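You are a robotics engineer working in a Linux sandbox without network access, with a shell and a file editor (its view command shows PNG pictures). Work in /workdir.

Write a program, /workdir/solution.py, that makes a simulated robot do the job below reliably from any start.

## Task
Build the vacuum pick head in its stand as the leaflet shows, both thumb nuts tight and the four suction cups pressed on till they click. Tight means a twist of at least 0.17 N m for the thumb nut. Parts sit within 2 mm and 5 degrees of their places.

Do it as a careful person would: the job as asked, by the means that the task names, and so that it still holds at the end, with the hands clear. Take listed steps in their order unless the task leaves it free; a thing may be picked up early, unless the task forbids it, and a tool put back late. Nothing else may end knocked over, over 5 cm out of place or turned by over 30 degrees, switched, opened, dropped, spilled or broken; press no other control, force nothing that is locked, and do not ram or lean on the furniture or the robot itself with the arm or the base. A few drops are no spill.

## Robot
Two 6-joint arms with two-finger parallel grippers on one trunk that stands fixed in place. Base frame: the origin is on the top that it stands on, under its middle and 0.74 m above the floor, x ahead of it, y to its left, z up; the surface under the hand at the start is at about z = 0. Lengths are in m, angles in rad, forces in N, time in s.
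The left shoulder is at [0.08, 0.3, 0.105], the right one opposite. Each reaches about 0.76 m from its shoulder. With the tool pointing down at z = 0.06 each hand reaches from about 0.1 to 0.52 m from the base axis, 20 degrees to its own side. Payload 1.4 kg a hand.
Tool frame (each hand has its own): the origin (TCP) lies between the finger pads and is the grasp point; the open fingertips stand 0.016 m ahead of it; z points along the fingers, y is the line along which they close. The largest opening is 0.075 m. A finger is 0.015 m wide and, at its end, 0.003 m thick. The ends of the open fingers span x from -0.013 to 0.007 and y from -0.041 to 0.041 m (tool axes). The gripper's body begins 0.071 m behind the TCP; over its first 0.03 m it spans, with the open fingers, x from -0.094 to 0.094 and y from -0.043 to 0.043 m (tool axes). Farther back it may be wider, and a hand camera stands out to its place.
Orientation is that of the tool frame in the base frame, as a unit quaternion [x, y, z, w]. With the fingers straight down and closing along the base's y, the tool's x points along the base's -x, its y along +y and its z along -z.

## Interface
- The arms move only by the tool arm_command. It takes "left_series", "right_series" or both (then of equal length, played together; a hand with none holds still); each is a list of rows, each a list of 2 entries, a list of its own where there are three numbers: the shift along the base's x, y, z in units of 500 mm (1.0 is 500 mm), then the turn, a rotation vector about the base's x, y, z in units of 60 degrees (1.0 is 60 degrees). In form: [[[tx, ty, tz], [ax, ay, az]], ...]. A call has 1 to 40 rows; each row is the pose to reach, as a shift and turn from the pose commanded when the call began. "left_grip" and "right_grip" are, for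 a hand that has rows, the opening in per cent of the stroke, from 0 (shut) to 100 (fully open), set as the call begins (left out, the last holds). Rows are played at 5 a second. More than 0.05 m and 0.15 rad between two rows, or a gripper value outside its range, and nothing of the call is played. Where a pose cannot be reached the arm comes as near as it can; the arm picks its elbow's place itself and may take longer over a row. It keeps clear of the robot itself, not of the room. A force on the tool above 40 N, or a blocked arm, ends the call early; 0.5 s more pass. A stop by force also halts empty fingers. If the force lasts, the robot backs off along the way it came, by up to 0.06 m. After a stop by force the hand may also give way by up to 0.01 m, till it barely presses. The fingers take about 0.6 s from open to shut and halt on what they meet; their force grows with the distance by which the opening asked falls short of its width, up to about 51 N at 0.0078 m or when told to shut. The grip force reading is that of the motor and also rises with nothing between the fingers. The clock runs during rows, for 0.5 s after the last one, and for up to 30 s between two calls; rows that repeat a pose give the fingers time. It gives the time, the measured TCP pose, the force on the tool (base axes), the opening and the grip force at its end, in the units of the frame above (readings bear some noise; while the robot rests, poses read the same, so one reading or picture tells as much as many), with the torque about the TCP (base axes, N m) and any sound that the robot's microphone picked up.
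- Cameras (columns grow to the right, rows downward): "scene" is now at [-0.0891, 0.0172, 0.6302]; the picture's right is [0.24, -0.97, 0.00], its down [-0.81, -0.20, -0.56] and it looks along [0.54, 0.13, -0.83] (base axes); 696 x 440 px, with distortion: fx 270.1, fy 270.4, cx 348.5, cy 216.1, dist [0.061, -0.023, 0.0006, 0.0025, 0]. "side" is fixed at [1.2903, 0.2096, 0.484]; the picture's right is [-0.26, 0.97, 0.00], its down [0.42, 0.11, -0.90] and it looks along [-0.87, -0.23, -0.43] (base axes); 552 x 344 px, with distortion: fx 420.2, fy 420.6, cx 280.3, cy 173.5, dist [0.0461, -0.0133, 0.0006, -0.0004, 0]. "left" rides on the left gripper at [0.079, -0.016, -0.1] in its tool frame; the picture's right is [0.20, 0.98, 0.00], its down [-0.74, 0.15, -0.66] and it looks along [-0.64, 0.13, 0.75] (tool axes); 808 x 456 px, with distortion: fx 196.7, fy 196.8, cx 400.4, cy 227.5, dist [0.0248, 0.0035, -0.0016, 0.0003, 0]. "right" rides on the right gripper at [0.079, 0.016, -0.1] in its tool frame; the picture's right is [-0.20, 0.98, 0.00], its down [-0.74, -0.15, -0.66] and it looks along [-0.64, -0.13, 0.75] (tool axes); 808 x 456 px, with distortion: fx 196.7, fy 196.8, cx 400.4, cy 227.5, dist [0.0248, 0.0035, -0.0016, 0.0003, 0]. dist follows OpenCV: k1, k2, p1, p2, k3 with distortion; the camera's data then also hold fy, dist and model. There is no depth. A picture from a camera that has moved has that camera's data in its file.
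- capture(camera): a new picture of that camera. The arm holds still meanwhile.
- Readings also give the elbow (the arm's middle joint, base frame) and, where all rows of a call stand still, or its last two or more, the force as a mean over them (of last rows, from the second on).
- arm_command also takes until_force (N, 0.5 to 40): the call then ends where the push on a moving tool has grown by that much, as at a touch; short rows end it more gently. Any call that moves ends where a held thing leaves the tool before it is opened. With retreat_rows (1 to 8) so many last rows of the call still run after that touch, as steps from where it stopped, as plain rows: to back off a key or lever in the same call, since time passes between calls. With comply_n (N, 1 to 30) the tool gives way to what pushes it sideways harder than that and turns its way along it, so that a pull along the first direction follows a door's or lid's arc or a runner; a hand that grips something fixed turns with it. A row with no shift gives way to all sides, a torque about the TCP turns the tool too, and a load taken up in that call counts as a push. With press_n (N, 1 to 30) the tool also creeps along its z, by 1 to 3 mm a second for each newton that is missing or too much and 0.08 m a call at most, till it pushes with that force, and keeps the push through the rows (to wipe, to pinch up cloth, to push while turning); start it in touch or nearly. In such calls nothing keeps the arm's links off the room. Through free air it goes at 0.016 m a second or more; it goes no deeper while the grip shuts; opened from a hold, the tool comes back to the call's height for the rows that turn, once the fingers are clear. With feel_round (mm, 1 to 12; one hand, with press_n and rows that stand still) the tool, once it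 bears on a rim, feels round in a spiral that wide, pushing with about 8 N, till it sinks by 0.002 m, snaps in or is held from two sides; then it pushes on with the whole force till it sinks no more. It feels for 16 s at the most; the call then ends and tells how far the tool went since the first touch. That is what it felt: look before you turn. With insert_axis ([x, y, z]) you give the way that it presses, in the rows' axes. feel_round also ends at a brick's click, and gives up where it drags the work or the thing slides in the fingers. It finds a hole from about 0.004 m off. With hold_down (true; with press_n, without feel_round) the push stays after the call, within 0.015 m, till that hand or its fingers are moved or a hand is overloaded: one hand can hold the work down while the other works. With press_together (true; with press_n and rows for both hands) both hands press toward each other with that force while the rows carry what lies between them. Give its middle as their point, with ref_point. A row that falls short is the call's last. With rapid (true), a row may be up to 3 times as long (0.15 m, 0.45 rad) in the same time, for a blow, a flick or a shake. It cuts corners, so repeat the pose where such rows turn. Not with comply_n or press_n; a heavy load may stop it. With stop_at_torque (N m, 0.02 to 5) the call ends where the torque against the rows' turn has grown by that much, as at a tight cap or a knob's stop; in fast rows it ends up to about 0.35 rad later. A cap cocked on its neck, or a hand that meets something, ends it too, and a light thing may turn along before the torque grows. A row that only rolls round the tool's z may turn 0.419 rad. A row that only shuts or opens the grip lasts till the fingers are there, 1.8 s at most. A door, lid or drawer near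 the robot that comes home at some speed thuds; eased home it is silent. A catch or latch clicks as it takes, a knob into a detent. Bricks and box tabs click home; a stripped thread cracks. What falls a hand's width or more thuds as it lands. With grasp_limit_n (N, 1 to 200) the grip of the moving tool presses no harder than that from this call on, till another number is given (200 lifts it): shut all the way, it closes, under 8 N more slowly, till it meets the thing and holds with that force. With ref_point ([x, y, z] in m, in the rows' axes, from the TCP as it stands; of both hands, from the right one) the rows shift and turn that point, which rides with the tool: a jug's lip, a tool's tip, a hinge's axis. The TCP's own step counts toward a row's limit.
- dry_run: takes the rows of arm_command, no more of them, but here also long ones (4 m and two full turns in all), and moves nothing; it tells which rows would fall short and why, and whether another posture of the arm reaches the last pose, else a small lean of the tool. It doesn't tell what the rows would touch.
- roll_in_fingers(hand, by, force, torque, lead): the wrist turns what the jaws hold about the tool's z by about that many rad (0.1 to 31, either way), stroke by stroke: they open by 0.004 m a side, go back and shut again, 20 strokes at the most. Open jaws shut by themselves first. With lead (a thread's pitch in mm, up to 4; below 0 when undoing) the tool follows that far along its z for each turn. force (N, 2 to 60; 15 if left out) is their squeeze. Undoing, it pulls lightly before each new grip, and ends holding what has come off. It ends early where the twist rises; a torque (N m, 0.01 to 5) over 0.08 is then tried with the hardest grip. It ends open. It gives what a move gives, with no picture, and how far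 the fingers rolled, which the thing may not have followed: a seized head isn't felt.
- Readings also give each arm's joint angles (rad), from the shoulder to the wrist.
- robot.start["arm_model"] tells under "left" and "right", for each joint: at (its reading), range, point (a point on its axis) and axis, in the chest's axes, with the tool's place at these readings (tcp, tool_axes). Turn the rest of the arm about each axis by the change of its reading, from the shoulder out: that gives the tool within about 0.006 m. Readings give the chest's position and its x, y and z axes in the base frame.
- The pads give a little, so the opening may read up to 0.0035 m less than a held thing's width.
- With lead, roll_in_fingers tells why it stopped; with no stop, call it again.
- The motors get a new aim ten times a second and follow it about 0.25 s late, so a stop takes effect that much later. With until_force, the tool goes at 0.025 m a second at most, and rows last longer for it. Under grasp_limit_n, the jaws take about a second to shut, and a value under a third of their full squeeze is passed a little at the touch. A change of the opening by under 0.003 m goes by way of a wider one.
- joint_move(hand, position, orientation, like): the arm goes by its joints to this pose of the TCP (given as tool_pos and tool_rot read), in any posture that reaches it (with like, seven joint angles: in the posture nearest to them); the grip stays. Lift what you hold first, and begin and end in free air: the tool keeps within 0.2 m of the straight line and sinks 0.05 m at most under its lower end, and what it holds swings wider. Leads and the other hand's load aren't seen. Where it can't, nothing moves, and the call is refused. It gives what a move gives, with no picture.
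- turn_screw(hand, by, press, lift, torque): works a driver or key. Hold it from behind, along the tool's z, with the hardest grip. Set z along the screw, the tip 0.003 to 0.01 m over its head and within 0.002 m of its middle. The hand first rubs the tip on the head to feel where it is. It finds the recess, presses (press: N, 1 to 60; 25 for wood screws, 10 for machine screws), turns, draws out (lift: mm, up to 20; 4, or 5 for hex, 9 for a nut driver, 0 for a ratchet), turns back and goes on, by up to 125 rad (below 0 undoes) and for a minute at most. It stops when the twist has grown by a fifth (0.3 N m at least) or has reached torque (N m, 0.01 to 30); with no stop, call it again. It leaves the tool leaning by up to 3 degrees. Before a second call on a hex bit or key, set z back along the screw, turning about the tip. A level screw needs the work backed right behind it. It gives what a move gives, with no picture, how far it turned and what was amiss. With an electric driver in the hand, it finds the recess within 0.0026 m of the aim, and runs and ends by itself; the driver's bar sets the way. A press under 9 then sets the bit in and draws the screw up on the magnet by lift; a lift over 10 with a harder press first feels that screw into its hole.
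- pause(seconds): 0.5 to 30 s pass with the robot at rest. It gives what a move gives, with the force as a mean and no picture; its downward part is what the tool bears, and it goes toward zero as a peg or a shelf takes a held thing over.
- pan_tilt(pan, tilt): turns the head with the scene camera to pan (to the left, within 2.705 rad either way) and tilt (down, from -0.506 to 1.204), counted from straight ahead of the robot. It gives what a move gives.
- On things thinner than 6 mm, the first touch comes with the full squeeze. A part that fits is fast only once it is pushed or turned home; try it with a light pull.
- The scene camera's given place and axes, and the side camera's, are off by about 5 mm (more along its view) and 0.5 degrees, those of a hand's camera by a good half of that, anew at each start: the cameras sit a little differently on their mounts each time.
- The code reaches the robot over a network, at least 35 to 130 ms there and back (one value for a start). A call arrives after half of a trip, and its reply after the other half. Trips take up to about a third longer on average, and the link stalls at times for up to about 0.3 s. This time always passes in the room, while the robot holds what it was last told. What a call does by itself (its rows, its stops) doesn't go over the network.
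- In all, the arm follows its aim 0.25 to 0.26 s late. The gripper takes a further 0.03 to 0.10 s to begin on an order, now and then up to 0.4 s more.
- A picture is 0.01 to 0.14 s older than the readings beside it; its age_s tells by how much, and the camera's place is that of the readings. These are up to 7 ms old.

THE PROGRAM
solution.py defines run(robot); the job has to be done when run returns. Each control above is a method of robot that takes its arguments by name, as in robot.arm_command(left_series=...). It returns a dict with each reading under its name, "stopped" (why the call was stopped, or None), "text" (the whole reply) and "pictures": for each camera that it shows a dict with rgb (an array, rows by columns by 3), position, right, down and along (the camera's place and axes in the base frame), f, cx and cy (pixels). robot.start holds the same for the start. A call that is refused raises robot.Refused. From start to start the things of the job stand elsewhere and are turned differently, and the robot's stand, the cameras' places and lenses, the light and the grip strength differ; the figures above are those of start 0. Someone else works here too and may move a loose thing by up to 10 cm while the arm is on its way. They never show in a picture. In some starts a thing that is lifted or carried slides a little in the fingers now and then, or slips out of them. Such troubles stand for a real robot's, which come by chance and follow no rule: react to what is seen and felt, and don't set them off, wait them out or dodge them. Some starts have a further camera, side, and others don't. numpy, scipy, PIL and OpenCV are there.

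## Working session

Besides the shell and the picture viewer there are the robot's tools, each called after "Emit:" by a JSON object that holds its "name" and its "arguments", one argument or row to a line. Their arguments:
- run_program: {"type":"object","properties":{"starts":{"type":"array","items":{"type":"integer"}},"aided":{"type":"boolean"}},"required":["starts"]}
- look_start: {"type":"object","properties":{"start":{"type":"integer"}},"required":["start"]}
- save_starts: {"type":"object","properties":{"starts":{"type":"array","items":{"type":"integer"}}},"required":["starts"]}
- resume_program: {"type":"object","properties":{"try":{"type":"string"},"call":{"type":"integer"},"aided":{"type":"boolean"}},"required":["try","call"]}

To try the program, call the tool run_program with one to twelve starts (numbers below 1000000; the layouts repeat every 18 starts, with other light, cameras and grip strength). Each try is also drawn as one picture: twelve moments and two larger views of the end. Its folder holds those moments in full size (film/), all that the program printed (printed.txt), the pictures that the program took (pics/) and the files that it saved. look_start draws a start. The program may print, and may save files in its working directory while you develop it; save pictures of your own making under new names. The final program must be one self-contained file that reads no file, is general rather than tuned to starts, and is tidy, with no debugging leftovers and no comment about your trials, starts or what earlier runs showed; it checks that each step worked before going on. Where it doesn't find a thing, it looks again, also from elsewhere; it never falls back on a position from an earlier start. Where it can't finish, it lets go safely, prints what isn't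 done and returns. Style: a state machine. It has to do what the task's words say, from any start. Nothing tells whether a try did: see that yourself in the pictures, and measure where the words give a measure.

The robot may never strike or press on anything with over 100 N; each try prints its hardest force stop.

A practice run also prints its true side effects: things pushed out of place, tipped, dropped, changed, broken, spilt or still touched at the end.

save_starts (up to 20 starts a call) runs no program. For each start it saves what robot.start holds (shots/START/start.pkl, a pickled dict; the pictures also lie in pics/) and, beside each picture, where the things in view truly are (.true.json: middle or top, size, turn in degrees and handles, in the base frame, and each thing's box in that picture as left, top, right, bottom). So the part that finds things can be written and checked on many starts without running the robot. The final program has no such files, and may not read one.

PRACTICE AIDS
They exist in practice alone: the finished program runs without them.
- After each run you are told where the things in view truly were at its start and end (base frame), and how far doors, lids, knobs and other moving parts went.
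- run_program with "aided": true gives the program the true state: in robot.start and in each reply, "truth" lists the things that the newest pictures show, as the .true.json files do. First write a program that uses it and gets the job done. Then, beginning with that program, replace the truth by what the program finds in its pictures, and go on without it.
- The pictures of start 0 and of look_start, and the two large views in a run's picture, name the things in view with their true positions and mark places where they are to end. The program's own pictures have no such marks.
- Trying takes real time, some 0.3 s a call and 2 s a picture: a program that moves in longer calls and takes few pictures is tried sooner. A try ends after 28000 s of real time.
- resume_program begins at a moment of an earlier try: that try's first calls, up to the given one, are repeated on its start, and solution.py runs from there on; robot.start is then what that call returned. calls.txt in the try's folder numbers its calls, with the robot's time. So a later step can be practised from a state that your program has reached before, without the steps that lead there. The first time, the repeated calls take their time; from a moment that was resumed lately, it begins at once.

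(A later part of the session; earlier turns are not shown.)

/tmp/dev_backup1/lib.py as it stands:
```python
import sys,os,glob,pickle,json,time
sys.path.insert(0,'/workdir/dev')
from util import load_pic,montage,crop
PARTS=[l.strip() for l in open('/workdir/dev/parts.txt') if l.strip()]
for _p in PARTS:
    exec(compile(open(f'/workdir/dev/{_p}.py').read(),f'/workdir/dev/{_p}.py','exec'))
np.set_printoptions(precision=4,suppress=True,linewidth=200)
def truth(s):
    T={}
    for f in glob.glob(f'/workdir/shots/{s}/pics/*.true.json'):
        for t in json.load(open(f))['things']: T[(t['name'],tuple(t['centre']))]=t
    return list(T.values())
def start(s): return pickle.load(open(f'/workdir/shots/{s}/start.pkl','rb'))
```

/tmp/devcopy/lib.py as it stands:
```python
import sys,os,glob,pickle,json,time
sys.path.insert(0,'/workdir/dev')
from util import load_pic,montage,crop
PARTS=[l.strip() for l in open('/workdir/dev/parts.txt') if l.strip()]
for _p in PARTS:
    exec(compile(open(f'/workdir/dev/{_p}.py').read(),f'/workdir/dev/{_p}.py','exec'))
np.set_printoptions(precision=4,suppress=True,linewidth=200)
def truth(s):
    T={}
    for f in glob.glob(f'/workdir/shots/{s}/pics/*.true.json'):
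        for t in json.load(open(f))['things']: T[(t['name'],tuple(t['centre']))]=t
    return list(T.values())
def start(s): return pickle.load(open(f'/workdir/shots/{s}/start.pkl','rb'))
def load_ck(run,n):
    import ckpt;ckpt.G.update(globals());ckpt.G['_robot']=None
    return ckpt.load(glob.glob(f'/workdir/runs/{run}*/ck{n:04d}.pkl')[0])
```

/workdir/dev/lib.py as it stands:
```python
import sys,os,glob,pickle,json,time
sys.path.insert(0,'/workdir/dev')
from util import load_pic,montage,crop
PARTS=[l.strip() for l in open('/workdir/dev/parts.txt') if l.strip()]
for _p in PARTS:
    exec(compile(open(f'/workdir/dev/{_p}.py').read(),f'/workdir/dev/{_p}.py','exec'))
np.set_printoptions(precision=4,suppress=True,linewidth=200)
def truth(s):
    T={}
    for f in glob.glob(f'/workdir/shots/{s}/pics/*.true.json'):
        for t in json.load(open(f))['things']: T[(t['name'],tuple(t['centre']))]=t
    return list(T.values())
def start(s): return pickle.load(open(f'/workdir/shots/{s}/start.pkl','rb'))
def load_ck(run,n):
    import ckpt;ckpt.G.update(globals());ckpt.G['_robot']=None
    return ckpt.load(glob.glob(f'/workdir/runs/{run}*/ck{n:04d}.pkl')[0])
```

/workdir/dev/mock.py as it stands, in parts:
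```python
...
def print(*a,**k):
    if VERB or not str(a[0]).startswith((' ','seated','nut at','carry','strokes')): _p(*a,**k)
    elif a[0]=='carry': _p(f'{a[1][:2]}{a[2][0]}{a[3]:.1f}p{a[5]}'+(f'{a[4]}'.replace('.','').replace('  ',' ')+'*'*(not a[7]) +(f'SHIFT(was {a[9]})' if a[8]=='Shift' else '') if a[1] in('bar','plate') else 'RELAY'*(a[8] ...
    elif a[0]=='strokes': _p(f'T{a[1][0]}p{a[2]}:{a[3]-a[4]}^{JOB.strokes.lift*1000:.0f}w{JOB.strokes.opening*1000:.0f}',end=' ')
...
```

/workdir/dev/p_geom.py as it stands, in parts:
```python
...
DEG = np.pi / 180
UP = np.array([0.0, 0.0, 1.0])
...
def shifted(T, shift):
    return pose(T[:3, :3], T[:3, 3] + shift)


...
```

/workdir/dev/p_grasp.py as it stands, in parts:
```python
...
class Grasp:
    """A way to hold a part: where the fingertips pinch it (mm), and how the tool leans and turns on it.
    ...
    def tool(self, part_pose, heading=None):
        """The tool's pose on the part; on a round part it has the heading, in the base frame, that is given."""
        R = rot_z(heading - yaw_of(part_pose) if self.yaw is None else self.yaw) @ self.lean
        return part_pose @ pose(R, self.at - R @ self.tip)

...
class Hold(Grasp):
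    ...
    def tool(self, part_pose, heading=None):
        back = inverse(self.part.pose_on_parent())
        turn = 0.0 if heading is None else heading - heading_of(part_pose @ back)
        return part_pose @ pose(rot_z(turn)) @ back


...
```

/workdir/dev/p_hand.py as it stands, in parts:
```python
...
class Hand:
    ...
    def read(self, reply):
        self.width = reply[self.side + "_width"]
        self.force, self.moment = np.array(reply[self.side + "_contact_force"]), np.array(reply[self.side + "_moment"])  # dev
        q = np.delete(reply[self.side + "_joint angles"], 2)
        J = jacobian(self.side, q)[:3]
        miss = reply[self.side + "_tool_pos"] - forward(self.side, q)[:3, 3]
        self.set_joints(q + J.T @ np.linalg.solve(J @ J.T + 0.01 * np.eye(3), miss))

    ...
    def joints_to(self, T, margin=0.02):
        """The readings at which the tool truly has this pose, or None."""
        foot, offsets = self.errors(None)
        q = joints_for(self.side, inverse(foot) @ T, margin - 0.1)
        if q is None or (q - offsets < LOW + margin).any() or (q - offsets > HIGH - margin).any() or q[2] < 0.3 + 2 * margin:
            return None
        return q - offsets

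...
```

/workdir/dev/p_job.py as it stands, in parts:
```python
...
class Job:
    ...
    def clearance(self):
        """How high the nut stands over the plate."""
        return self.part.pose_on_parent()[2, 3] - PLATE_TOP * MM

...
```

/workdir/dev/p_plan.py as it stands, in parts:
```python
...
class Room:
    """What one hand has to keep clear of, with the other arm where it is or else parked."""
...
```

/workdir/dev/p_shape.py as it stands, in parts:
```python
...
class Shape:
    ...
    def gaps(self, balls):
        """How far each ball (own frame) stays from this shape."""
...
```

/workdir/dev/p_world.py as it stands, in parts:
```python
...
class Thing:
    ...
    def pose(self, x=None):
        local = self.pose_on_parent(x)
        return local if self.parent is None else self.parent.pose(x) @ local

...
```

```bash
cd /workdir/dev && n=$(grep -n "^screw: the fingers" ../runs/033_start262/trace.txt | tail -1 | cut -d: -f1); awk '/=== screw #43/{s=1} s' ../runs/033_start262/trace.txt | grep "sees nut\|stroke " | head -24 | sed 's/ x\[[^]]*\]//; s/  */ /g' | tr '\n' ';'; echo; sed -n "$((n-30)),$((n+18))p" ../runs/033_start262/trace.txt | grep -v "miss\[" | sed 's/dq\[[^]]*\] //; s/ x\[[^]]*\]//; s/ cpu.*//; s/{.grasp_limit_n.: \([0-9]*\)}/g\1/' | cut -c1-160
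```

```text
 stroke True 39 6.99 20; stroke True 40 6.86 20; stroke True 40 6.72 20; stroke True 40 6.58 20; stroke True 39 6.44 20; stroke True 39 6.31 20; stroke True 40 6.17 20; sees nut s0.28 at[613.9 46.3 84.7] up[-0.1 0.2] yaw-1.0 true[608 48 96] yaw122.0 tilt15 err[5.9 -1.7 -3.3]; sees nut s0.18 at[613.9 46.3 84.7] up[-0.1 0.2] yaw-1.0 true[608 48 96] yaw122.0 tilt15 err[5.9 -1.7 -3.3]; sees nut s0.28 at[613.9 46.3 84.7] up[-0.1 0.2] yaw-1.0 true[608 48 96] yaw122.0 tilt15 err[5.9 -1.7 -3.3];
  #456 t896 l n3 p[606.1 49.0 105.7] lag[3 -37 9 -20 7 -11] F[5 -2 -1] w33.6
      nudge[-1.1 0.2 -4.4] -> [-1.0 0.3 -4.1] [0.6 0.3 -0.2]
  #457 t898 l n3 p[606.4 49.0 108.2] lag[2 -32 7 -16 7 -9] F[11 -5 0] w22.8 g20
  #458 t902 l n8 p[610.6 52.8 106.9] lag[-6 21 -19 19 -20 -14] F[-9 1 -0] w22.7 {'stop_at_torque': 0.13}
   stroke True 39 6.44 20
  #459 t905 l n13 p[606.5 49.9 103.4] lag[5 -5 1 -9 11 9] F[4 -0 1] w33.5 g200
  #460 t906 l n3 p[606.0 48.2 114.6] lag[4 -22 -1 -5 -5 7] F[9 -3 1] w33.5
      nudge[-0.5 1.1 -6.2] -> [-0.8 -0.9 5.2] [-0.7 -0.5 -0.5]
  #461 t907 l n3 p[606.6 48.7 107.2] lag[4 17 4 -9 13 5] F[-3 1 0] w33.5
      nudge[-0.8 -0.9 5.2] -> [-0.4 -0.2 -2.4] [-0.3 0.2 -0.2]
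  #462 t910 l n3 p[606.7 48.9 107.1] lag[3 17 4 -9 10 5] F[-6 4 0] w23.1 g20
  #463 t912 l n8 p[610.7 52.5 107.0] lag[-7 23 -25 25 -20 -18] F[-10 2 -4] w23.0 {'stop_at_torque': 0.13}
   stroke True 39 6.31 20
  #464 t916 l n13 p[606.8 49.4 108.2] lag[5 -3 18 -23 9 6] F[3 0 2] w34.1 g200
  #465 t918 l n3 p[607.8 48.9 108.5] lag[4 -4 17 -16 6 5] F[0 1 -0] w22.7 g20
  #466 t920 l n8 p[611.2 51.9 108.1] lag[-7 27 -29 31 -16 -15] F[-8 1 0] w22.6 {'stop_at_torque': 0.13}
   stroke True 40 6.17 20
  #467 t924 l n13 p[598.0 41.1 101.5] lag[-3 -6 21 -52 47 5] F[7 -2 5] w34.1 g200
  #468 t925 l n5 p[598.4 40.9 101.0] lag[-7 27 15 -48 65 4] F[-5 3 4] w34.3
      nudge[-9.6 -8.1 0.0] -> [-9.1 -8.2 -0.5] [-0.0 2.3 -1.5]
  #469 t927 l n5 p[598.9 40.7 100.9] lag[-23 28 16 -50 41 -14] F[-10 1 2] w34.3
      nudge[-9.1 -8.2 -0.5] -> [-8.7 -8.4 -0.6] [-0.0 2.2 -1.5]
  #470 t928 l n5 p[598.5 41.7 102.5] lag[-27 -29 8 -46 51 -3] F[3 -4 -1] w34.3
      nudge[-8.7 -8.4 -8.6] -> [-9.0 -7.3 -7.0] [0.4 2.0 -2.1]
  #471 t930 l n5 p[598.8 42.6 102.8] lag[-29 -33 10 -56 57 16] F[0 -3 -1] w34.0
      nudge[-9.0 -7.3 -7.0] -> [-8.7 -6.4 -6.7] [0.2 2.1 -2.1]
  #472 t932 l n5 p[598.4 42.7 103.0] lag[-21 -32 6 -55 86 15] F[7 -5 1] w34.0
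      nudge[-8.7 -6.4 -6.7] -> [-9.1 -6.3 -6.5] [0.1 2.1 -2.0]
  #473 t933 l n5 p[598.4 42.7 103.1] lag[-21 -34 8 -62 86 13] F[1 -3 -2] w33.8
      nudge[-9.1 -6.3 -6.5] -> [-9.2 -6.4 -6.4] [-0.0 2.2 -1.8]
screw: the fingers don't come round the nut
=== recover #473 t933 real1840
=== withdraw #473 t933 real1840
  #474 t934 l n1 p[597.9 42.9 102.7] lag[-21 -24 6 -31 33 10] F[7 -6 2] w33.8
  #475 t935 l n2 p[597.9 43.1 102.7] lag[-20 -24 4 -31 34 10] F[8 -6 2] w33.8 g200
  #476 t937 l n8 p[603.7 51.9 135.9] lag[-6 6 -0 2 3 1] F[-4 2 -1] w33.4
=== survey #476 t937 real1845
  #478 t947 l n36 p[-8.6 610.1 205.8] lag[-4 -17 15 7 -7 -4] F[0 5 4] w33.4
  board 1.84 [0.233 0.029] 6
=== choose #479 t947 real1852
=== reach_nut #479 t947 real1852
strokes left 50 -20 -60 -20 0.034
  #481 t960 l n42 p[606.4 46.8 129.2] lag[3 -30 17 -19 11 11] F[9 -5 2] w33.4
  #482 LOOK l False sup0.45 z2.4 jump[0.5 -0.2 0.0][0.0 0.1 0.0] pl0.3 st0.4 st0.2 st0.1 ba0.0 nu0.3
      sees nut s0.28 at[613.9 46.3 84.7] up[-0.1 0.2] yaw-1.0 true[608 48 96] yaw122.0 tilt15 err[5.9 -1.7 -3.3]
reach_nut: the nut isn't where it was thought to be
=== recover #482 t960 real1860
=== withdraw #482 t960 real1860
  #483 t961 l n1 p[606.5 46.7 129.3] lag[1 -19 5 -8 5 6] F[6 -3 0] w33.4
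```

```bash
cd /workdir/dev && cat > t_swing.py <<'E'
import re,glob,sys,numpy as np
for f in sorted(sum([glob.glob(f'/workdir/runs/{r}_*/trace.txt') for r in sys.argv[1:]],[])):
    cur=None;out=[]
    L=open(f).read().split('\n')
    for i,l in enumerate(L):
        if l.startswith('strokes'): cur=dict(s=l[8:],z=[],xy=[],bad=0,n=0,reach=None);out.append(cur)
        if cur is None: continue
        if "don't come round" in l: cur['bad']+=1
        if 'stroke ' in l: cur['n']+=1
        m=re.match(r'  #\d+ t\d+ ([lr]) n(\d+) p\[([^]]*)\].*grasp_limit_n.: 200',l)
        if m and int(m[2])>7:
            p=np.array(m[3].split(),float);cur['reach']=np.hypot(p[0]-80,p[1]-(300 if m[1]=='l' else -300))
            k=re.match(r'      nudge\[([^]]*)\]',L[i+2]) if i+2<len(L) else None
            e=np.array(k[1].split(),float)[:3] if k else np.zeros(3);cur['z'].append(e[2]);cur['xy'].append(np.hypot(*e[:2]))
    for c in out:
        if c['n']>4 and (c['bad'] or c['reach']>470 or min(c['z'])<-6) or c['bad']: print(f[14:26],c['s'],'reach%d'%c['reach'],'n',c['n'],'bad',c['bad'],'z',np.sort(c['z'])[:3],max(c['z']),'xy',np.sort(c['xy'])[-3:].round(1))
E
python3 t_swing.py 027 028 029 033; for n in $(grep -n "don't come round" ../runs/033_start263/trace.txt | cut -d: -f1); do sed -n "$((n-16)),$((n-1))p" ../runs/033_start263/trace.txt | grep -v "miss\[" | sed 's/dq\[[^]]*\] //; s/ x\[[^]]*\]//; s/ cpu.*//; s/{.grasp_limit_n.: \([0-9]*\)}/g\1/' | cut -c1-130 | sed -n '1,6p;15,16p'; echo; done
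```

```text
027_start198 left 45 -18 -58 -18 reach567 n 58 bad 0 z [-7.4 -6.6 -6.4] 0.0 xy [2.6 2.8 4.1]
027_start199 left 45 -19 -59 -19 reach560 n 57 bad 0 z [-5.7 -5.6 -5.3] 0.0 xy [2.  2.2 2.4]
027_start208 left 50 -19 -59 -19 reach576 n 21 bad 0 z [-10.1  -8.2  -7.5] 0.0 xy [ 2.   7.4 11.5]
027_start208 left 55 -49 -64 -49 reach582 n 37 bad 0 z [-9.5 -9.  -7.9] 0.0 xy [2.4 2.5 3.7]
027_start209 left 40 -17 -77 -62 reach513 n 42 bad 0 z [-8.1 -7.5 -6.8] 7.0 xy [3.4 3.5 3.7]
027_start214 left 35 23 -67 -17 reach508 n 27 bad 0 z [-3.  0.  0.] 8.9 xy [4.2 4.3 4.8]
028_start216 left 45 -18 -58 -18 0.034 reach566 n 58 bad 0 z [-4.3 -4.3 -4.3] 0.0 xy [1.9 2.  2. ]
028_start226 left 50 -20 -60 -20 0.034 reach583 n 59 bad 0 z [-6.9 -6.8 -6.7] 3.2 xy [ 3.3  4.2 13.8]
028_start227 left 35 23 -67 -17 0.034 reach517 n 10 bad 1 z [3.3 4.1 5.1] 9.9 xy [4.6 4.8 5. ]
028_start227 left 35 23 -67 -52 0.034 reach519 n 9 bad 1 z [0.  0.  2.3] 10.1 xy [4.2 4.4 7. ]
028_start227 left 35 23 -67 18 0.034 reach513 n 11 bad 0 z [0. 0. 0.] 7.5 xy [3.9 4.  4.4]
028_start232 left 35 23 -67 -17 0.034 reach509 n 27 bad 0 z [-4.8 -4.2 -1.3] 10.8 xy [4.4 4.7 5.9]
029_start234 left 45 -19 -59 -19 0.034 reach569 n 58 bad 0 z [-2.5  0.   0. ] 0.0 xy [0.  0.  1.1]
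029_start235 left 45 -19 -59 -19 0.034 reach565 n 60 bad 0 z [-6.7 -4.5 -3.3] 4.2 xy [2.1 2.1 3.3]
029_start245 left 35 23 -67 -17 0.034 reach514 n 11 bad 1 z [0.  0.  2.7] 11.2 xy [2.9 3.6 5.7]
029_start245 left 35 23 -67 -52 0.034 reach510 n 18 bad 0 z [0. 0. 0.] 14.1 xy [3.8 4.  4.5]
033_start262 left 50 -20 -60 -25 0.034 reach576 n 6 bad 1 z [-7.6 -2.8  0. ] 4.0 xy [ 2.2  2.7 10.9]
033_start262 left 50 -20 -60 -45 0.034 reach579 n 7 bad 1 z [-6.2 -6.2 -5. ] 0.6 xy [ 1.2  2.8 12.6]
033_start263 left 35 23 -67 -17 0.034 reach519 n 6 bad 1 z [0.  0.  4.9] 10.9 xy [3.3 4.9 6.2]
033_start263 left 35 23 -67 -52 0.034 reach514 n 6 bad 1 z [0.  0.  4.5] 8.4 xy [1.9 3.5 3.5]
033_start263 left 35 23 -67 18 0.034 reach516 n 13 bad 1 z [-1.3  0.   1.4] 16.0 xy [3.  3.9 4.8]
033_start268 left 35 23 -67 -17 0.034 reach512 n 28 bad 0 z [-4.2  0.   0. ] 10.0 xy [1.9 2.2 4.5]
  #367 t685 l n3 p[548.8 95.2 106.0] lag[5 27 -3 16 13 12] F[-3 2 -0] w33.7
      nudge[1.1 -0.2 4.9] -> [-1.7 1.0 -3.4] [0.2 0.7 0.1]
  #368 t686 l n3 p[550.1 94.6 107.9] lag[5 17 -11 8 12 9] F[-9 6 -4] w33.7
      nudge[-1.7 1.0 -3.4] -> [-0.4 0.3 -1.5] [0.1 0.4 0.1]
  #369 t688 l n3 p[550.1 94.8 108.0] lag[4 17 -11 8 9 7] F[-2 3 0] w23.0 g20
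  #370 t694 l n15 p[552.1 100.7 107.4] lag[-5 20 -6 7 -16 -19] F[-11 2 0] w23.0 {'stop_at_torque': 0.13}
  #375 t705 l n5 p[555.4 92.2 116.1] lag[1 47 15 50 -18 11] F[-3 1 4] w33.7
      nudge[5.5 -2.2 7.2] -> [5.5 -2.1 7.1] [-0.1 -1.9 0.2]

  #408 t804 l n4 p[550.5 94.8 103.4] lag[5 23 5 15 11 9] F[-4 3 0] w33.5
      nudge[3.1 -1.7 7.3] -> [-0.5 0.2 -4.1] [0.3 0.5 -0.2]
  #409 t805 l n3 p[549.2 95.3 103.7] lag[5 -25 5 6 10 12] F[2 -1 -1] w33.5
      nudge[-0.5 0.2 -4.1] -> [-1.8 0.8 -3.8] [0.3 0.7 -0.0]
  #410 t807 l n3 p[549.4 95.1 103.8] lag[5 -24 5 7 10 7] F[6 -2 1] w22.6 g20
  #411 t812 l n15 p[552.1 102.2 102.4] lag[-5 28 -33 24 -22 -22] F[-12 2 -0] w22.5 {'stop_at_torque': 0.13}
  #416 t822 l n3 p[550.9 94.4 102.7] lag[5 -34 7 -7 10 8] F[4 -1 -2] w33.7
      nudge[-0.2 0.2 -4.8] -> [-0.1 -0.2 -4.6] [0.2 0.5 -0.0]

   stroke True 60 0.61 42
  #487 t1023 l n16 p[552.8 95.1 105.0] lag[8 -24 26 -14 14 12] F[9 -3 4] w33.7 g200
  #488 t1024 l n3 p[550.2 93.9 102.2] lag[7 -18 8 15 -6 8] F[4 -2 0] w33.7
      nudge[2.1 0.5 1.4] -> [-0.7 -0.8 -1.5] [-0.5 0.5 0.0]
  #489 t1026 l n4 p[548.6 94.5 101.7] lag[6 -18 8 8 -7 8] F[2 -1 1] w22.3 g42
  #490 t1037 l n32 p[549.9 99.9 100.7] lag[-5 30 -27 22 -14 -18] F[-9 3 -0] w22.5 {'stop_at_torque': 0.26}
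  #495 t1045 l n3 p[550.4 94.7 98.6] lag[7 -38 2 -9 -7 -17] F[2 -2 -3] w33.4
      nudge[-0.6 0.1 -5.0] -> [-0.5 0.1 -4.8] [-0.2 0.5 0.5]
```

```bash
cd /workdir/dev && grep -n "FINGER_BALLS\|FINGERTIP_BALLS" -A2 p_arm.py | head -20; cat > t_gap.py <<'E'
exec(open('lib.py').read())
import re
for run in ('033_start262','033_start263','029_start234'):
    L=open(f'/workdir/runs/{run}/trace.txt').read()
    ns=[int(m[1]) for m in re.finditer(r'=== reach_nut #(\d+).*\nstrokes left (35|45|50)',L)]
    job,state=load_ck(run,ns[0]);w=job.world;nut=job.part;seat=shifted(nut.pose(),-job.clearance()*UP)
    print(run,seat[:3,3])
    for hand in w.hands.values():
      room=Room(hand,but=[nut],parked=True)
      for pitch in np.r_[30:66:5]*DEG:
        g=Grasp((0,0,min(7+6*pitch,11.5)),24,pitch);row=[]
        for h in np.arange(-90,91,5)*DEG:
            q=hand.joints_to(g.tool(seat,h),0.05)
            if q is not None and q[2]>0.62: 
                a=room.gaps(q,0.034);row.append('%d:%.0f%s'%(round(h/DEG),a[1]*1000,'' if q[2]>.72 else '*'))
        if row: print(' ',hand.side[0],round(pitch/DEG),' '.join(row))
E
OMP_NUM_THREADS=1 python3 t_gap.py
```

```text
85:FINGER_BALLS = MM * np.array([
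86-    (5.5, 1, 14.5, 1.5), (-2, 1, 14.5, 1.5), (4.5, 2, 6, 2.5), (-2, 2, 6, 2), (-9, 2, 6, 2), (4, 3, -4, 3), (-7, 3, -4, 3),
87-    (-18, 3, -4, 3), (3.5, 4, -15, 4.5), (-11, 4, -15, 4.5), (-26, 4, -15, 4.5), (1, 7, -28, 8), (-17, 7, -28, 8),
--
92:FINGERTIP_BALLS = 22        # so many of the gripper's balls are those of the fingers' ends
93-
94-
--
96:    fingers = FINGER_BALLS + (0, width / 2, 0, 0)
97-    return np.vstack([np.hstack([fingers, fingers * (1, -1, 1, 1)]).reshape(-1, 4), BODY_BALLS * (1, SIDE[side], 1, 1)])
98-
033_start262 [0.6136 0.0467 0.0785]
  l 45 -50:5* -45:5 -40:5 -35:5 -30:6 -25:8 -20:10 -15:2 -10:-5 -5:-5 0:3*
  l 50 -60:7 -55:5 -50:4 -45:3 -40:3 -35:3 -30:4 -25:5 -20:7 -15:-2 -10:-10 -5:-10 0:-1 5:10 10:11
  l 55 -70:12* -65:9 -60:7 -55:4 -50:2 -45:1 -40:0 -35:0 -30:1 -25:2 -20:4 -15:-2 -10:-12 -5:-11 0:-1 5:7 10:9 15:6 20:4*
  l 60 -75:16* -70:13 -65:10 -60:7 -55:4 -50:1 -45:-2 -40:-2 -35:-2 -30:-2 -25:-1 -20:-0 -15:-11 -10:-12 -5:-12 0:-10 5:1 10:7 15:4 20:1 25:-1
  l 65 -75:17 -70:14 -65:11 -60:7 -55:4 -50:1 -45:-3 -40:-5 -35:-5 -30:-5 -25:-3 -20:-4 -15:-13 -10:-16 -5:-15 0:-13 5:-2 10:6 15:2 20:-1 25:-4 30:-5*
  r 50 20:6* 25:4* 30:3* 35:3* 40:3* 45:3*
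  r 55 5:-13* 10:-9 15:2 20:4 25:2 30:0 35:0 40:0 45:1 50:2 55:5 60:7*
  r 60 -5:-3* 0:-13 5:-13 10:-12 15:-7 20:1 25:-1 30:-2 35:-2 40:-2 45:-1 50:1 55:4 60:8 65:11 70:14*
  r 65 -10:5 -5:-7 0:-15 5:-17 10:-15 15:-10 20:-1 25:-4 30:-5 35:-5 40:-4 45:-2 50:2 55:5 60:8 65:12 70:15 75:18
033_start263 [0.5536 0.0961 0.0783]
  l 30 -60:11* -55:10 -50:10 -45:10 -40:11 -35:12 -30:13 -25:15 -20:17 -15:19 -10:21 -5:23 0:25 5:23 10:21 15:19*
  l 35 -70:12 -65:11 -60:10 -55:9 -50:9 -45:9 -40:9 -35:10 -30:11 -25:12 -20:14 -15:16 -10:16 -5:16 0:19 5:21 10:19 15:17 20:14 25:13
  l 40 -80:17* -75:14 -70:12 -65:10 -60:9 -55:8 -50:7 -45:7 -40:7 -35:8 -30:9 -25:10 -20:12 -15:10 -10:6 -5:5 0:9 5:17 10:16 15:14 20:12 25:10 30:9 35:8*
  l 45 -80:17 -75:15 -70:12 -65:10 -60:8 -55:7 -50:6 -45:5 -40:5 -35:5 -30:6 -25:7 -20:9 -15:3 -10:-5 -5:-6 0:1 5:11 10:14 15:12 20:9 25:8 30:6 35:5
  l 50 -85:21 -80:18 -75:15 -70:12 -65:10 -60:7 -55:5 -50:4 -45:3 -40:3 -35:3 -30:3 -25:5 -20:6 -15:0 -10:-9 -5:-11 0:-3 5:8 10:12 15:9 20:7 25:5 30:3 35:3 40:3
  l 55 -90:25* -85:22 -80:19 -75:16 -70:13 -65:10 -60:7 -55:4 -50:2 -45:1 -40:1 -35:1 -30:1 -25:2 -20:4 -15:-0 -10:-10 -5:-12 0:-3 5:5 10:9 15:7 20:4 25:2 30:1 35:1 40:1 45:1*
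  l 60 -90:26 -85:23 -80:20 -75:17 -70:14 -65:11 -60:7 -55:4 -50:1 -45:-1 -40:-2 -35:-2 -30:-2 -25:-1 -20:1 -15:-9 -10:-12 -5:-12 0:-12 5:-2 10:8 15:5 20:2 25:-1 30:-2 35:-2 40:-2 45:-1
  l 65 -90:27 -85:24 -80:21 -75:18 -70:15 -65:11 -60:8 -55:5 -50:1 -45:-2 -40:-4 -35:-5 -30:-5 -25:-3 -20:-2 -15:-12 -10:-15 -5:-16 0:-14 5:-4 10:6 15:3 20:-0 25:-3 30:-5 35:-5 40:-4 45:-2
  r 50 15:0 20:7 25:5 30:3 35:3 40:3 45:3 50:4 55:5 60:7 65:9*
  r 55 5:-12 10:-10 15:-0 20:4 25:2 30:1 35:1 40:1 45:1 50:2 55:4 60:7 65:10 70:13 75:16*
  r 60 -5:-1* 0:-12 5:-12 10:-12 15:-10 20:2 25:-1 30:-2 35:-2 40:-2 45:-1 50:1 55:4 60:7 65:10 70:13 75:17 80:17
  r 65 -10:6 -5:-5 0:-13 5:-16 10:-15 15:-12 20:-1 25:-3 30:-5 35:-5 40:-4 45:-2 50:1 55:4 60:8 65:11 70:14 75:17 80:19 85:9
029_start234 [0.602  0.0612 0.0784]
  l 40 -45:7* -40:7 -35:8 -30:9 -25:10 -20:12 -15:11 -10:6 -5:5 0:9*
  l 45 -60:8* -55:7 -50:6 -45:5 -40:5 -35:5 -30:6 -25:7 -20:9 -15:4 -10:-4 -5:-6 0:0 5:11 10:14 15:12*
  l 50 -70:13* -65:10 -60:8 -55:5 -50:4 -45:3 -40:3 -35:3 -30:3 -25:4 -20:6 -15:1 -10:-9 -5:-11 0:-4 5:7 10:12 15:9 20:7
  l 55 -75:16* -70:13 -65:10 -60:7 -55:5 -50:2 -45:1 -40:0 -35:0 -30:0 -25:1 -20:3 -15:1 -10:-10 -5:-13 0:-4 5:5 10:10 15:7 20:4 25:2
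  l 60 -80:21* -75:17 -70:14 -65:11 -60:8 -55:4 -50:1 -45:-1 -40:-2 -35:-2 -30:-2 -25:-1 -20:1 -15:-9 -10:-12 -5:-13 0:-12 5:-2 10:8 15:5 20:2 25:-1 30:-2
  l 65 -80:21 -75:18 -70:15 -65:12 -60:8 -55:5 -50:2 -45:-2 -40:-4 -35:-5 -30:-5 -25:-4 -20:-1 -15:-12 -10:-15 -5:-17 0:-14 5:-5 10:7 15:3 20:-0 25:-3 30:-5 35:-5*
  r 50 25:5* 30:3* 35:3* 40:3*
  r 55 5:-12* 10:-11 15:-1 20:4 25:2 30:1 35:0 40:0 45:0 50:2 55:4 60:6*
  r 60 0:-11 5:-12 10:-12 15:-10 20:2 25:-1 30:-2 35:-2 40:-2 45:-2 50:1 55:3 60:7 65:10 70:13*
  r 65 -10:6* -5:-4 0:-13 5:-16 10:-15 15:-12 20:-2 25:-3 30:-5 35:-5 40:-5 45:-3 50:0 55:4 60:7 65:11 70:14 75:17
```

```bash
cd /workdir/dev && for r in 029_start244 033_start262 028_start226; do echo == $r; awk '/^carry nut left [0-9.]* \[0. 0. [69].\] (45|50)/{s=1} s' ../runs/$r/trace.txt | awk '/=== take/{c++} c==1' | grep -v "miss\[\|LOOK" | head -9 | sed 's/ x\[[^]]*\]//; s/ cpu.*//; s/{.grasp_limit_n.: \([0-9]*\)}/g\1/' | cut -c1-150; done; grep -l "left the tool" ../runs/0[23]*/printed.txt ../runs/0[23]*/trace.txt 2>/dev/null| cut -d/ -f3 | sort -u | tr '\n' ' '; grep -h "#395 \|#400 \|#405 \|#411 \|#417 " ../runs/033_start262/trace.txt | cut -c1-130
```

```text
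== 029_start244
=== take #353 t754 real1578
  #354 t756 l n4 p[371.0 206.4 19.7] dq[0 1 0 -4 -1 0] lag[1 6 4 -11 -10 6] F[0 -0 3] w22.3 g30
      sees nut s0.86 at[376.6 204.3 0.0] up[0.0 0.0] yaw-0.8 true[370 208 8] yaw-116.0 tilt0 err[6.6 -3.7 0.0]
  #356 arm_command !! stopped in row 6 (left hand): the held thing left the tool; the commanded pose is now the measured one ['stopped in row 6 (left 
take: stopped in row 6 (left hand): the held thing left the tool; the commanded pose is now the measured one
=== recover #356 t758 real1587
=== miss #357 t759 real1588
  #358 t760 l n2 p[371.9 204.8 45.3] dq[-1 -0 0 -0 -1 0] lag[2 -2 -1 -6 -0 1] F[1 -1 -0] w36.2 g200
      sees nut s0.53 at[376.6 204.3 0.0] up[0.0 0.0] yaw-0.8 true[380 212 11] yaw-113.0 tilt48 err[-3.4 -7.7 -3.0]
== 033_start262
=== take #337 t651 real1319
  #338 t653 l n4 p[257.1 99.5 19.0] dq[5 -2 2 -2 5 2] lag[8 7 11 -11 -6 -1] F[-0 1 2] w22.9 g30
      sees nut s0.78 at[261.9 94.0 0.0] up[0.0 0.0] yaw-0.7 true[256 97 8] yaw-127.0 tilt0 err[5.9 -3.0 0.0]
  #340 arm_command !! stopped in row 6 (left hand): the held thing left the tool; the commanded pose is now the measured one ['stopped in row 6 (left 
take: stopped in row 6 (left hand): the held thing left the tool; the commanded pose is now the measured one
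=== recover #340 t656 real1326
=== miss #341 t657 real1326
  #342 t658 l n2 p[257.8 98.6 44.0] dq[1 -0 0 0 -0 0] lag[2 -2 -0 -6 2 3] F[-0 -0 1] w35.9 g200
      sees nut s0.46 at[261.9 94.0 0.0] up[0.0 0.0] yaw-0.7 true[257 86 11] yaw-164.0 tilt48 err[4.9 8.0 -3.0]
== 028_start226
=== take #309 t692 real1517
  #310 t695 l n4 p[371.2 204.1 20.0] dq[-4 -1 6 -9 -1 3] lag[-4 10 9 -14 7 3] F[-1 0 4] w22.7 g30
      sees nut s0.80 at[378.0 201.6 0.0] up[0.0 0.0] yaw-0.5 true[371 208 8] yaw-115.0 tilt0 err[7.0 -6.4 0.0]
  #312 t698 l n6 p[370.2 205.4 41.7] dq[-4 -73 -58 141 -4 -3] lag[-2 -19 -18 8 -1 -3] F[-0 -1 -5] w22.7
      held nut s0.90 at[377.4 202.5 21.6] up[0.9 -0.1] yaw-0.5 true[369 208 30] yaw-115.0 tilt1 err[8.5 -5.5 -0.4]
=== bring #313 t698 real1533
  #314 t708 l n33 p[607.4 49.3 130.2] dq[132 957 -1572 595 -15 -7] lag[5 -26 -2 -13 -2 -6] F[10 -3 1] w22.7
      held nut s0.73 at[613.7 47.2 108.7] up[-0.2 0.2] yaw-8.6 true[609 57 116] yaw-124.0 tilt0 err[4.7 -9.8 0.7]
  #316 t710 l n4 p[607.5 48.4 115.8] dq[1 12 22 -23 -7 5] lag[6 15 13 -21 -7 10] F[1 0 3] w22.7
021_start16 025_start181 025_start193 027_start208 028_start216 029_start244 032_start182 033_start262   #395 t757 l n13 p[607.0 48.7 108.4] dq[137 -193 379 -320 614 599] lag[5 -18 17 -18 9 7] F[7 -3 2] w33.9 {'grasp_limit_n': 200}
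  #400 t768 l n13 p[604.4 50.3 103.4] dq[137 -188 368 -304 609 586] lag[4 -15 1 -16 7 11] F[3 -0 -1] w33.9 {'grasp_limit_n': 200}
  #405 t779 l n13 p[608.4 48.2 114.8] dq[137 -195 354 -312 608 595] lag[4 -16 31 -27 7 8] F[7 -2 3] w34.1 {'grasp_limit_n': 200}
  #411 t792 l n13 p[606.6 48.0 111.0] dq[137 -183 351 -294 612 588] lag[3 -12 17 -19 10 10] F[8 -2 3] w33.8 {'grasp_limit_n': 200}
  #417 t808 l n13 p[597.3 44.6 105.8] dq[140 -194 366 -272 578 595] lag[2 -6 18 -56 49 10] F[6 -2 5] w34.0 {'grasp_limit_n': 200}
```

```bash
cd /workdir/dev; cat parts.txt; wc -l p_*.py; diff -rq . old/v29 | grep -v "Only in" ; cat build.py
```

```text
p_geom
p_shape
p_view
p_fit
p_things
p_arm
p_survey
p_world
p_hand
p_plan
p_grasp
p_job
   141 p_arm.py
   126 p_fit.py
    95 p_geom.py
   216 p_grasp.py
   262 p_hand.py
     7 p_head.py
   645 p_job.py
   131 p_plan.py
   115 p_shape.py
   133 p_survey.py
   123 p_things.py
    82 p_view.py
   244 p_world.py
  2320 total
import sys,re,glob
a=dict(x.split('=') for x in sys.argv[1:] if '=' in x)
src=open('/workdir/dev/p_head.py').read() if glob.glob('/workdir/dev/p_head.py') else ''
for p in open('/workdir/dev/parts.txt').read().split(): src+=open(f'/workdir/dev/{p}.py').read().strip('\n')+'\n\n\n'
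src=src.rstrip('\n')+'\n'
if 'final' in sys.argv: src=''.join(l for l in src.splitlines(True) if not l.rstrip().endswith('# dev'))
if 'final' not in sys.argv:
    res=None
    if 'ck' in a:
        run,n=a['ck'].split(':');res=(glob.glob(f'/workdir/runs/{run}*/ck{int(n):04d}.pkl')[0],int(n));print(res)
    src+=f"\n_RESUME={res!r}\n_STOP={a.get('stop')!r}\n_OVERLAY={a.get('ov','1')=='1'}\n_HOOK=None\n"
    tail=open('/workdir/dev/dev_tail.py').read()
    if 'quiet' not in a or a['quiet']=='1':
        tail+='''
_out=open('trace.txt','w');_print=print
def print(*a,**k):
    _print(*a,file=_out,flush=True)
    if not str(a[0]).startswith(' ') and not str(a[0]).startswith(('=== ','carry','seated','strokes','nut at')) or str(a[0]).startswith('=== END'): _print(*a)
'''
    src+=tail
    if 'hook' in a: src+='\n'+open('/workdir/dev/'+a['hook']).read()+'\n_HOOK=hook\n'
open('/workdir/solution.py','w').write(src);compile(src,'solution.py','exec');print(len(src.split('\n')),'lines')
```

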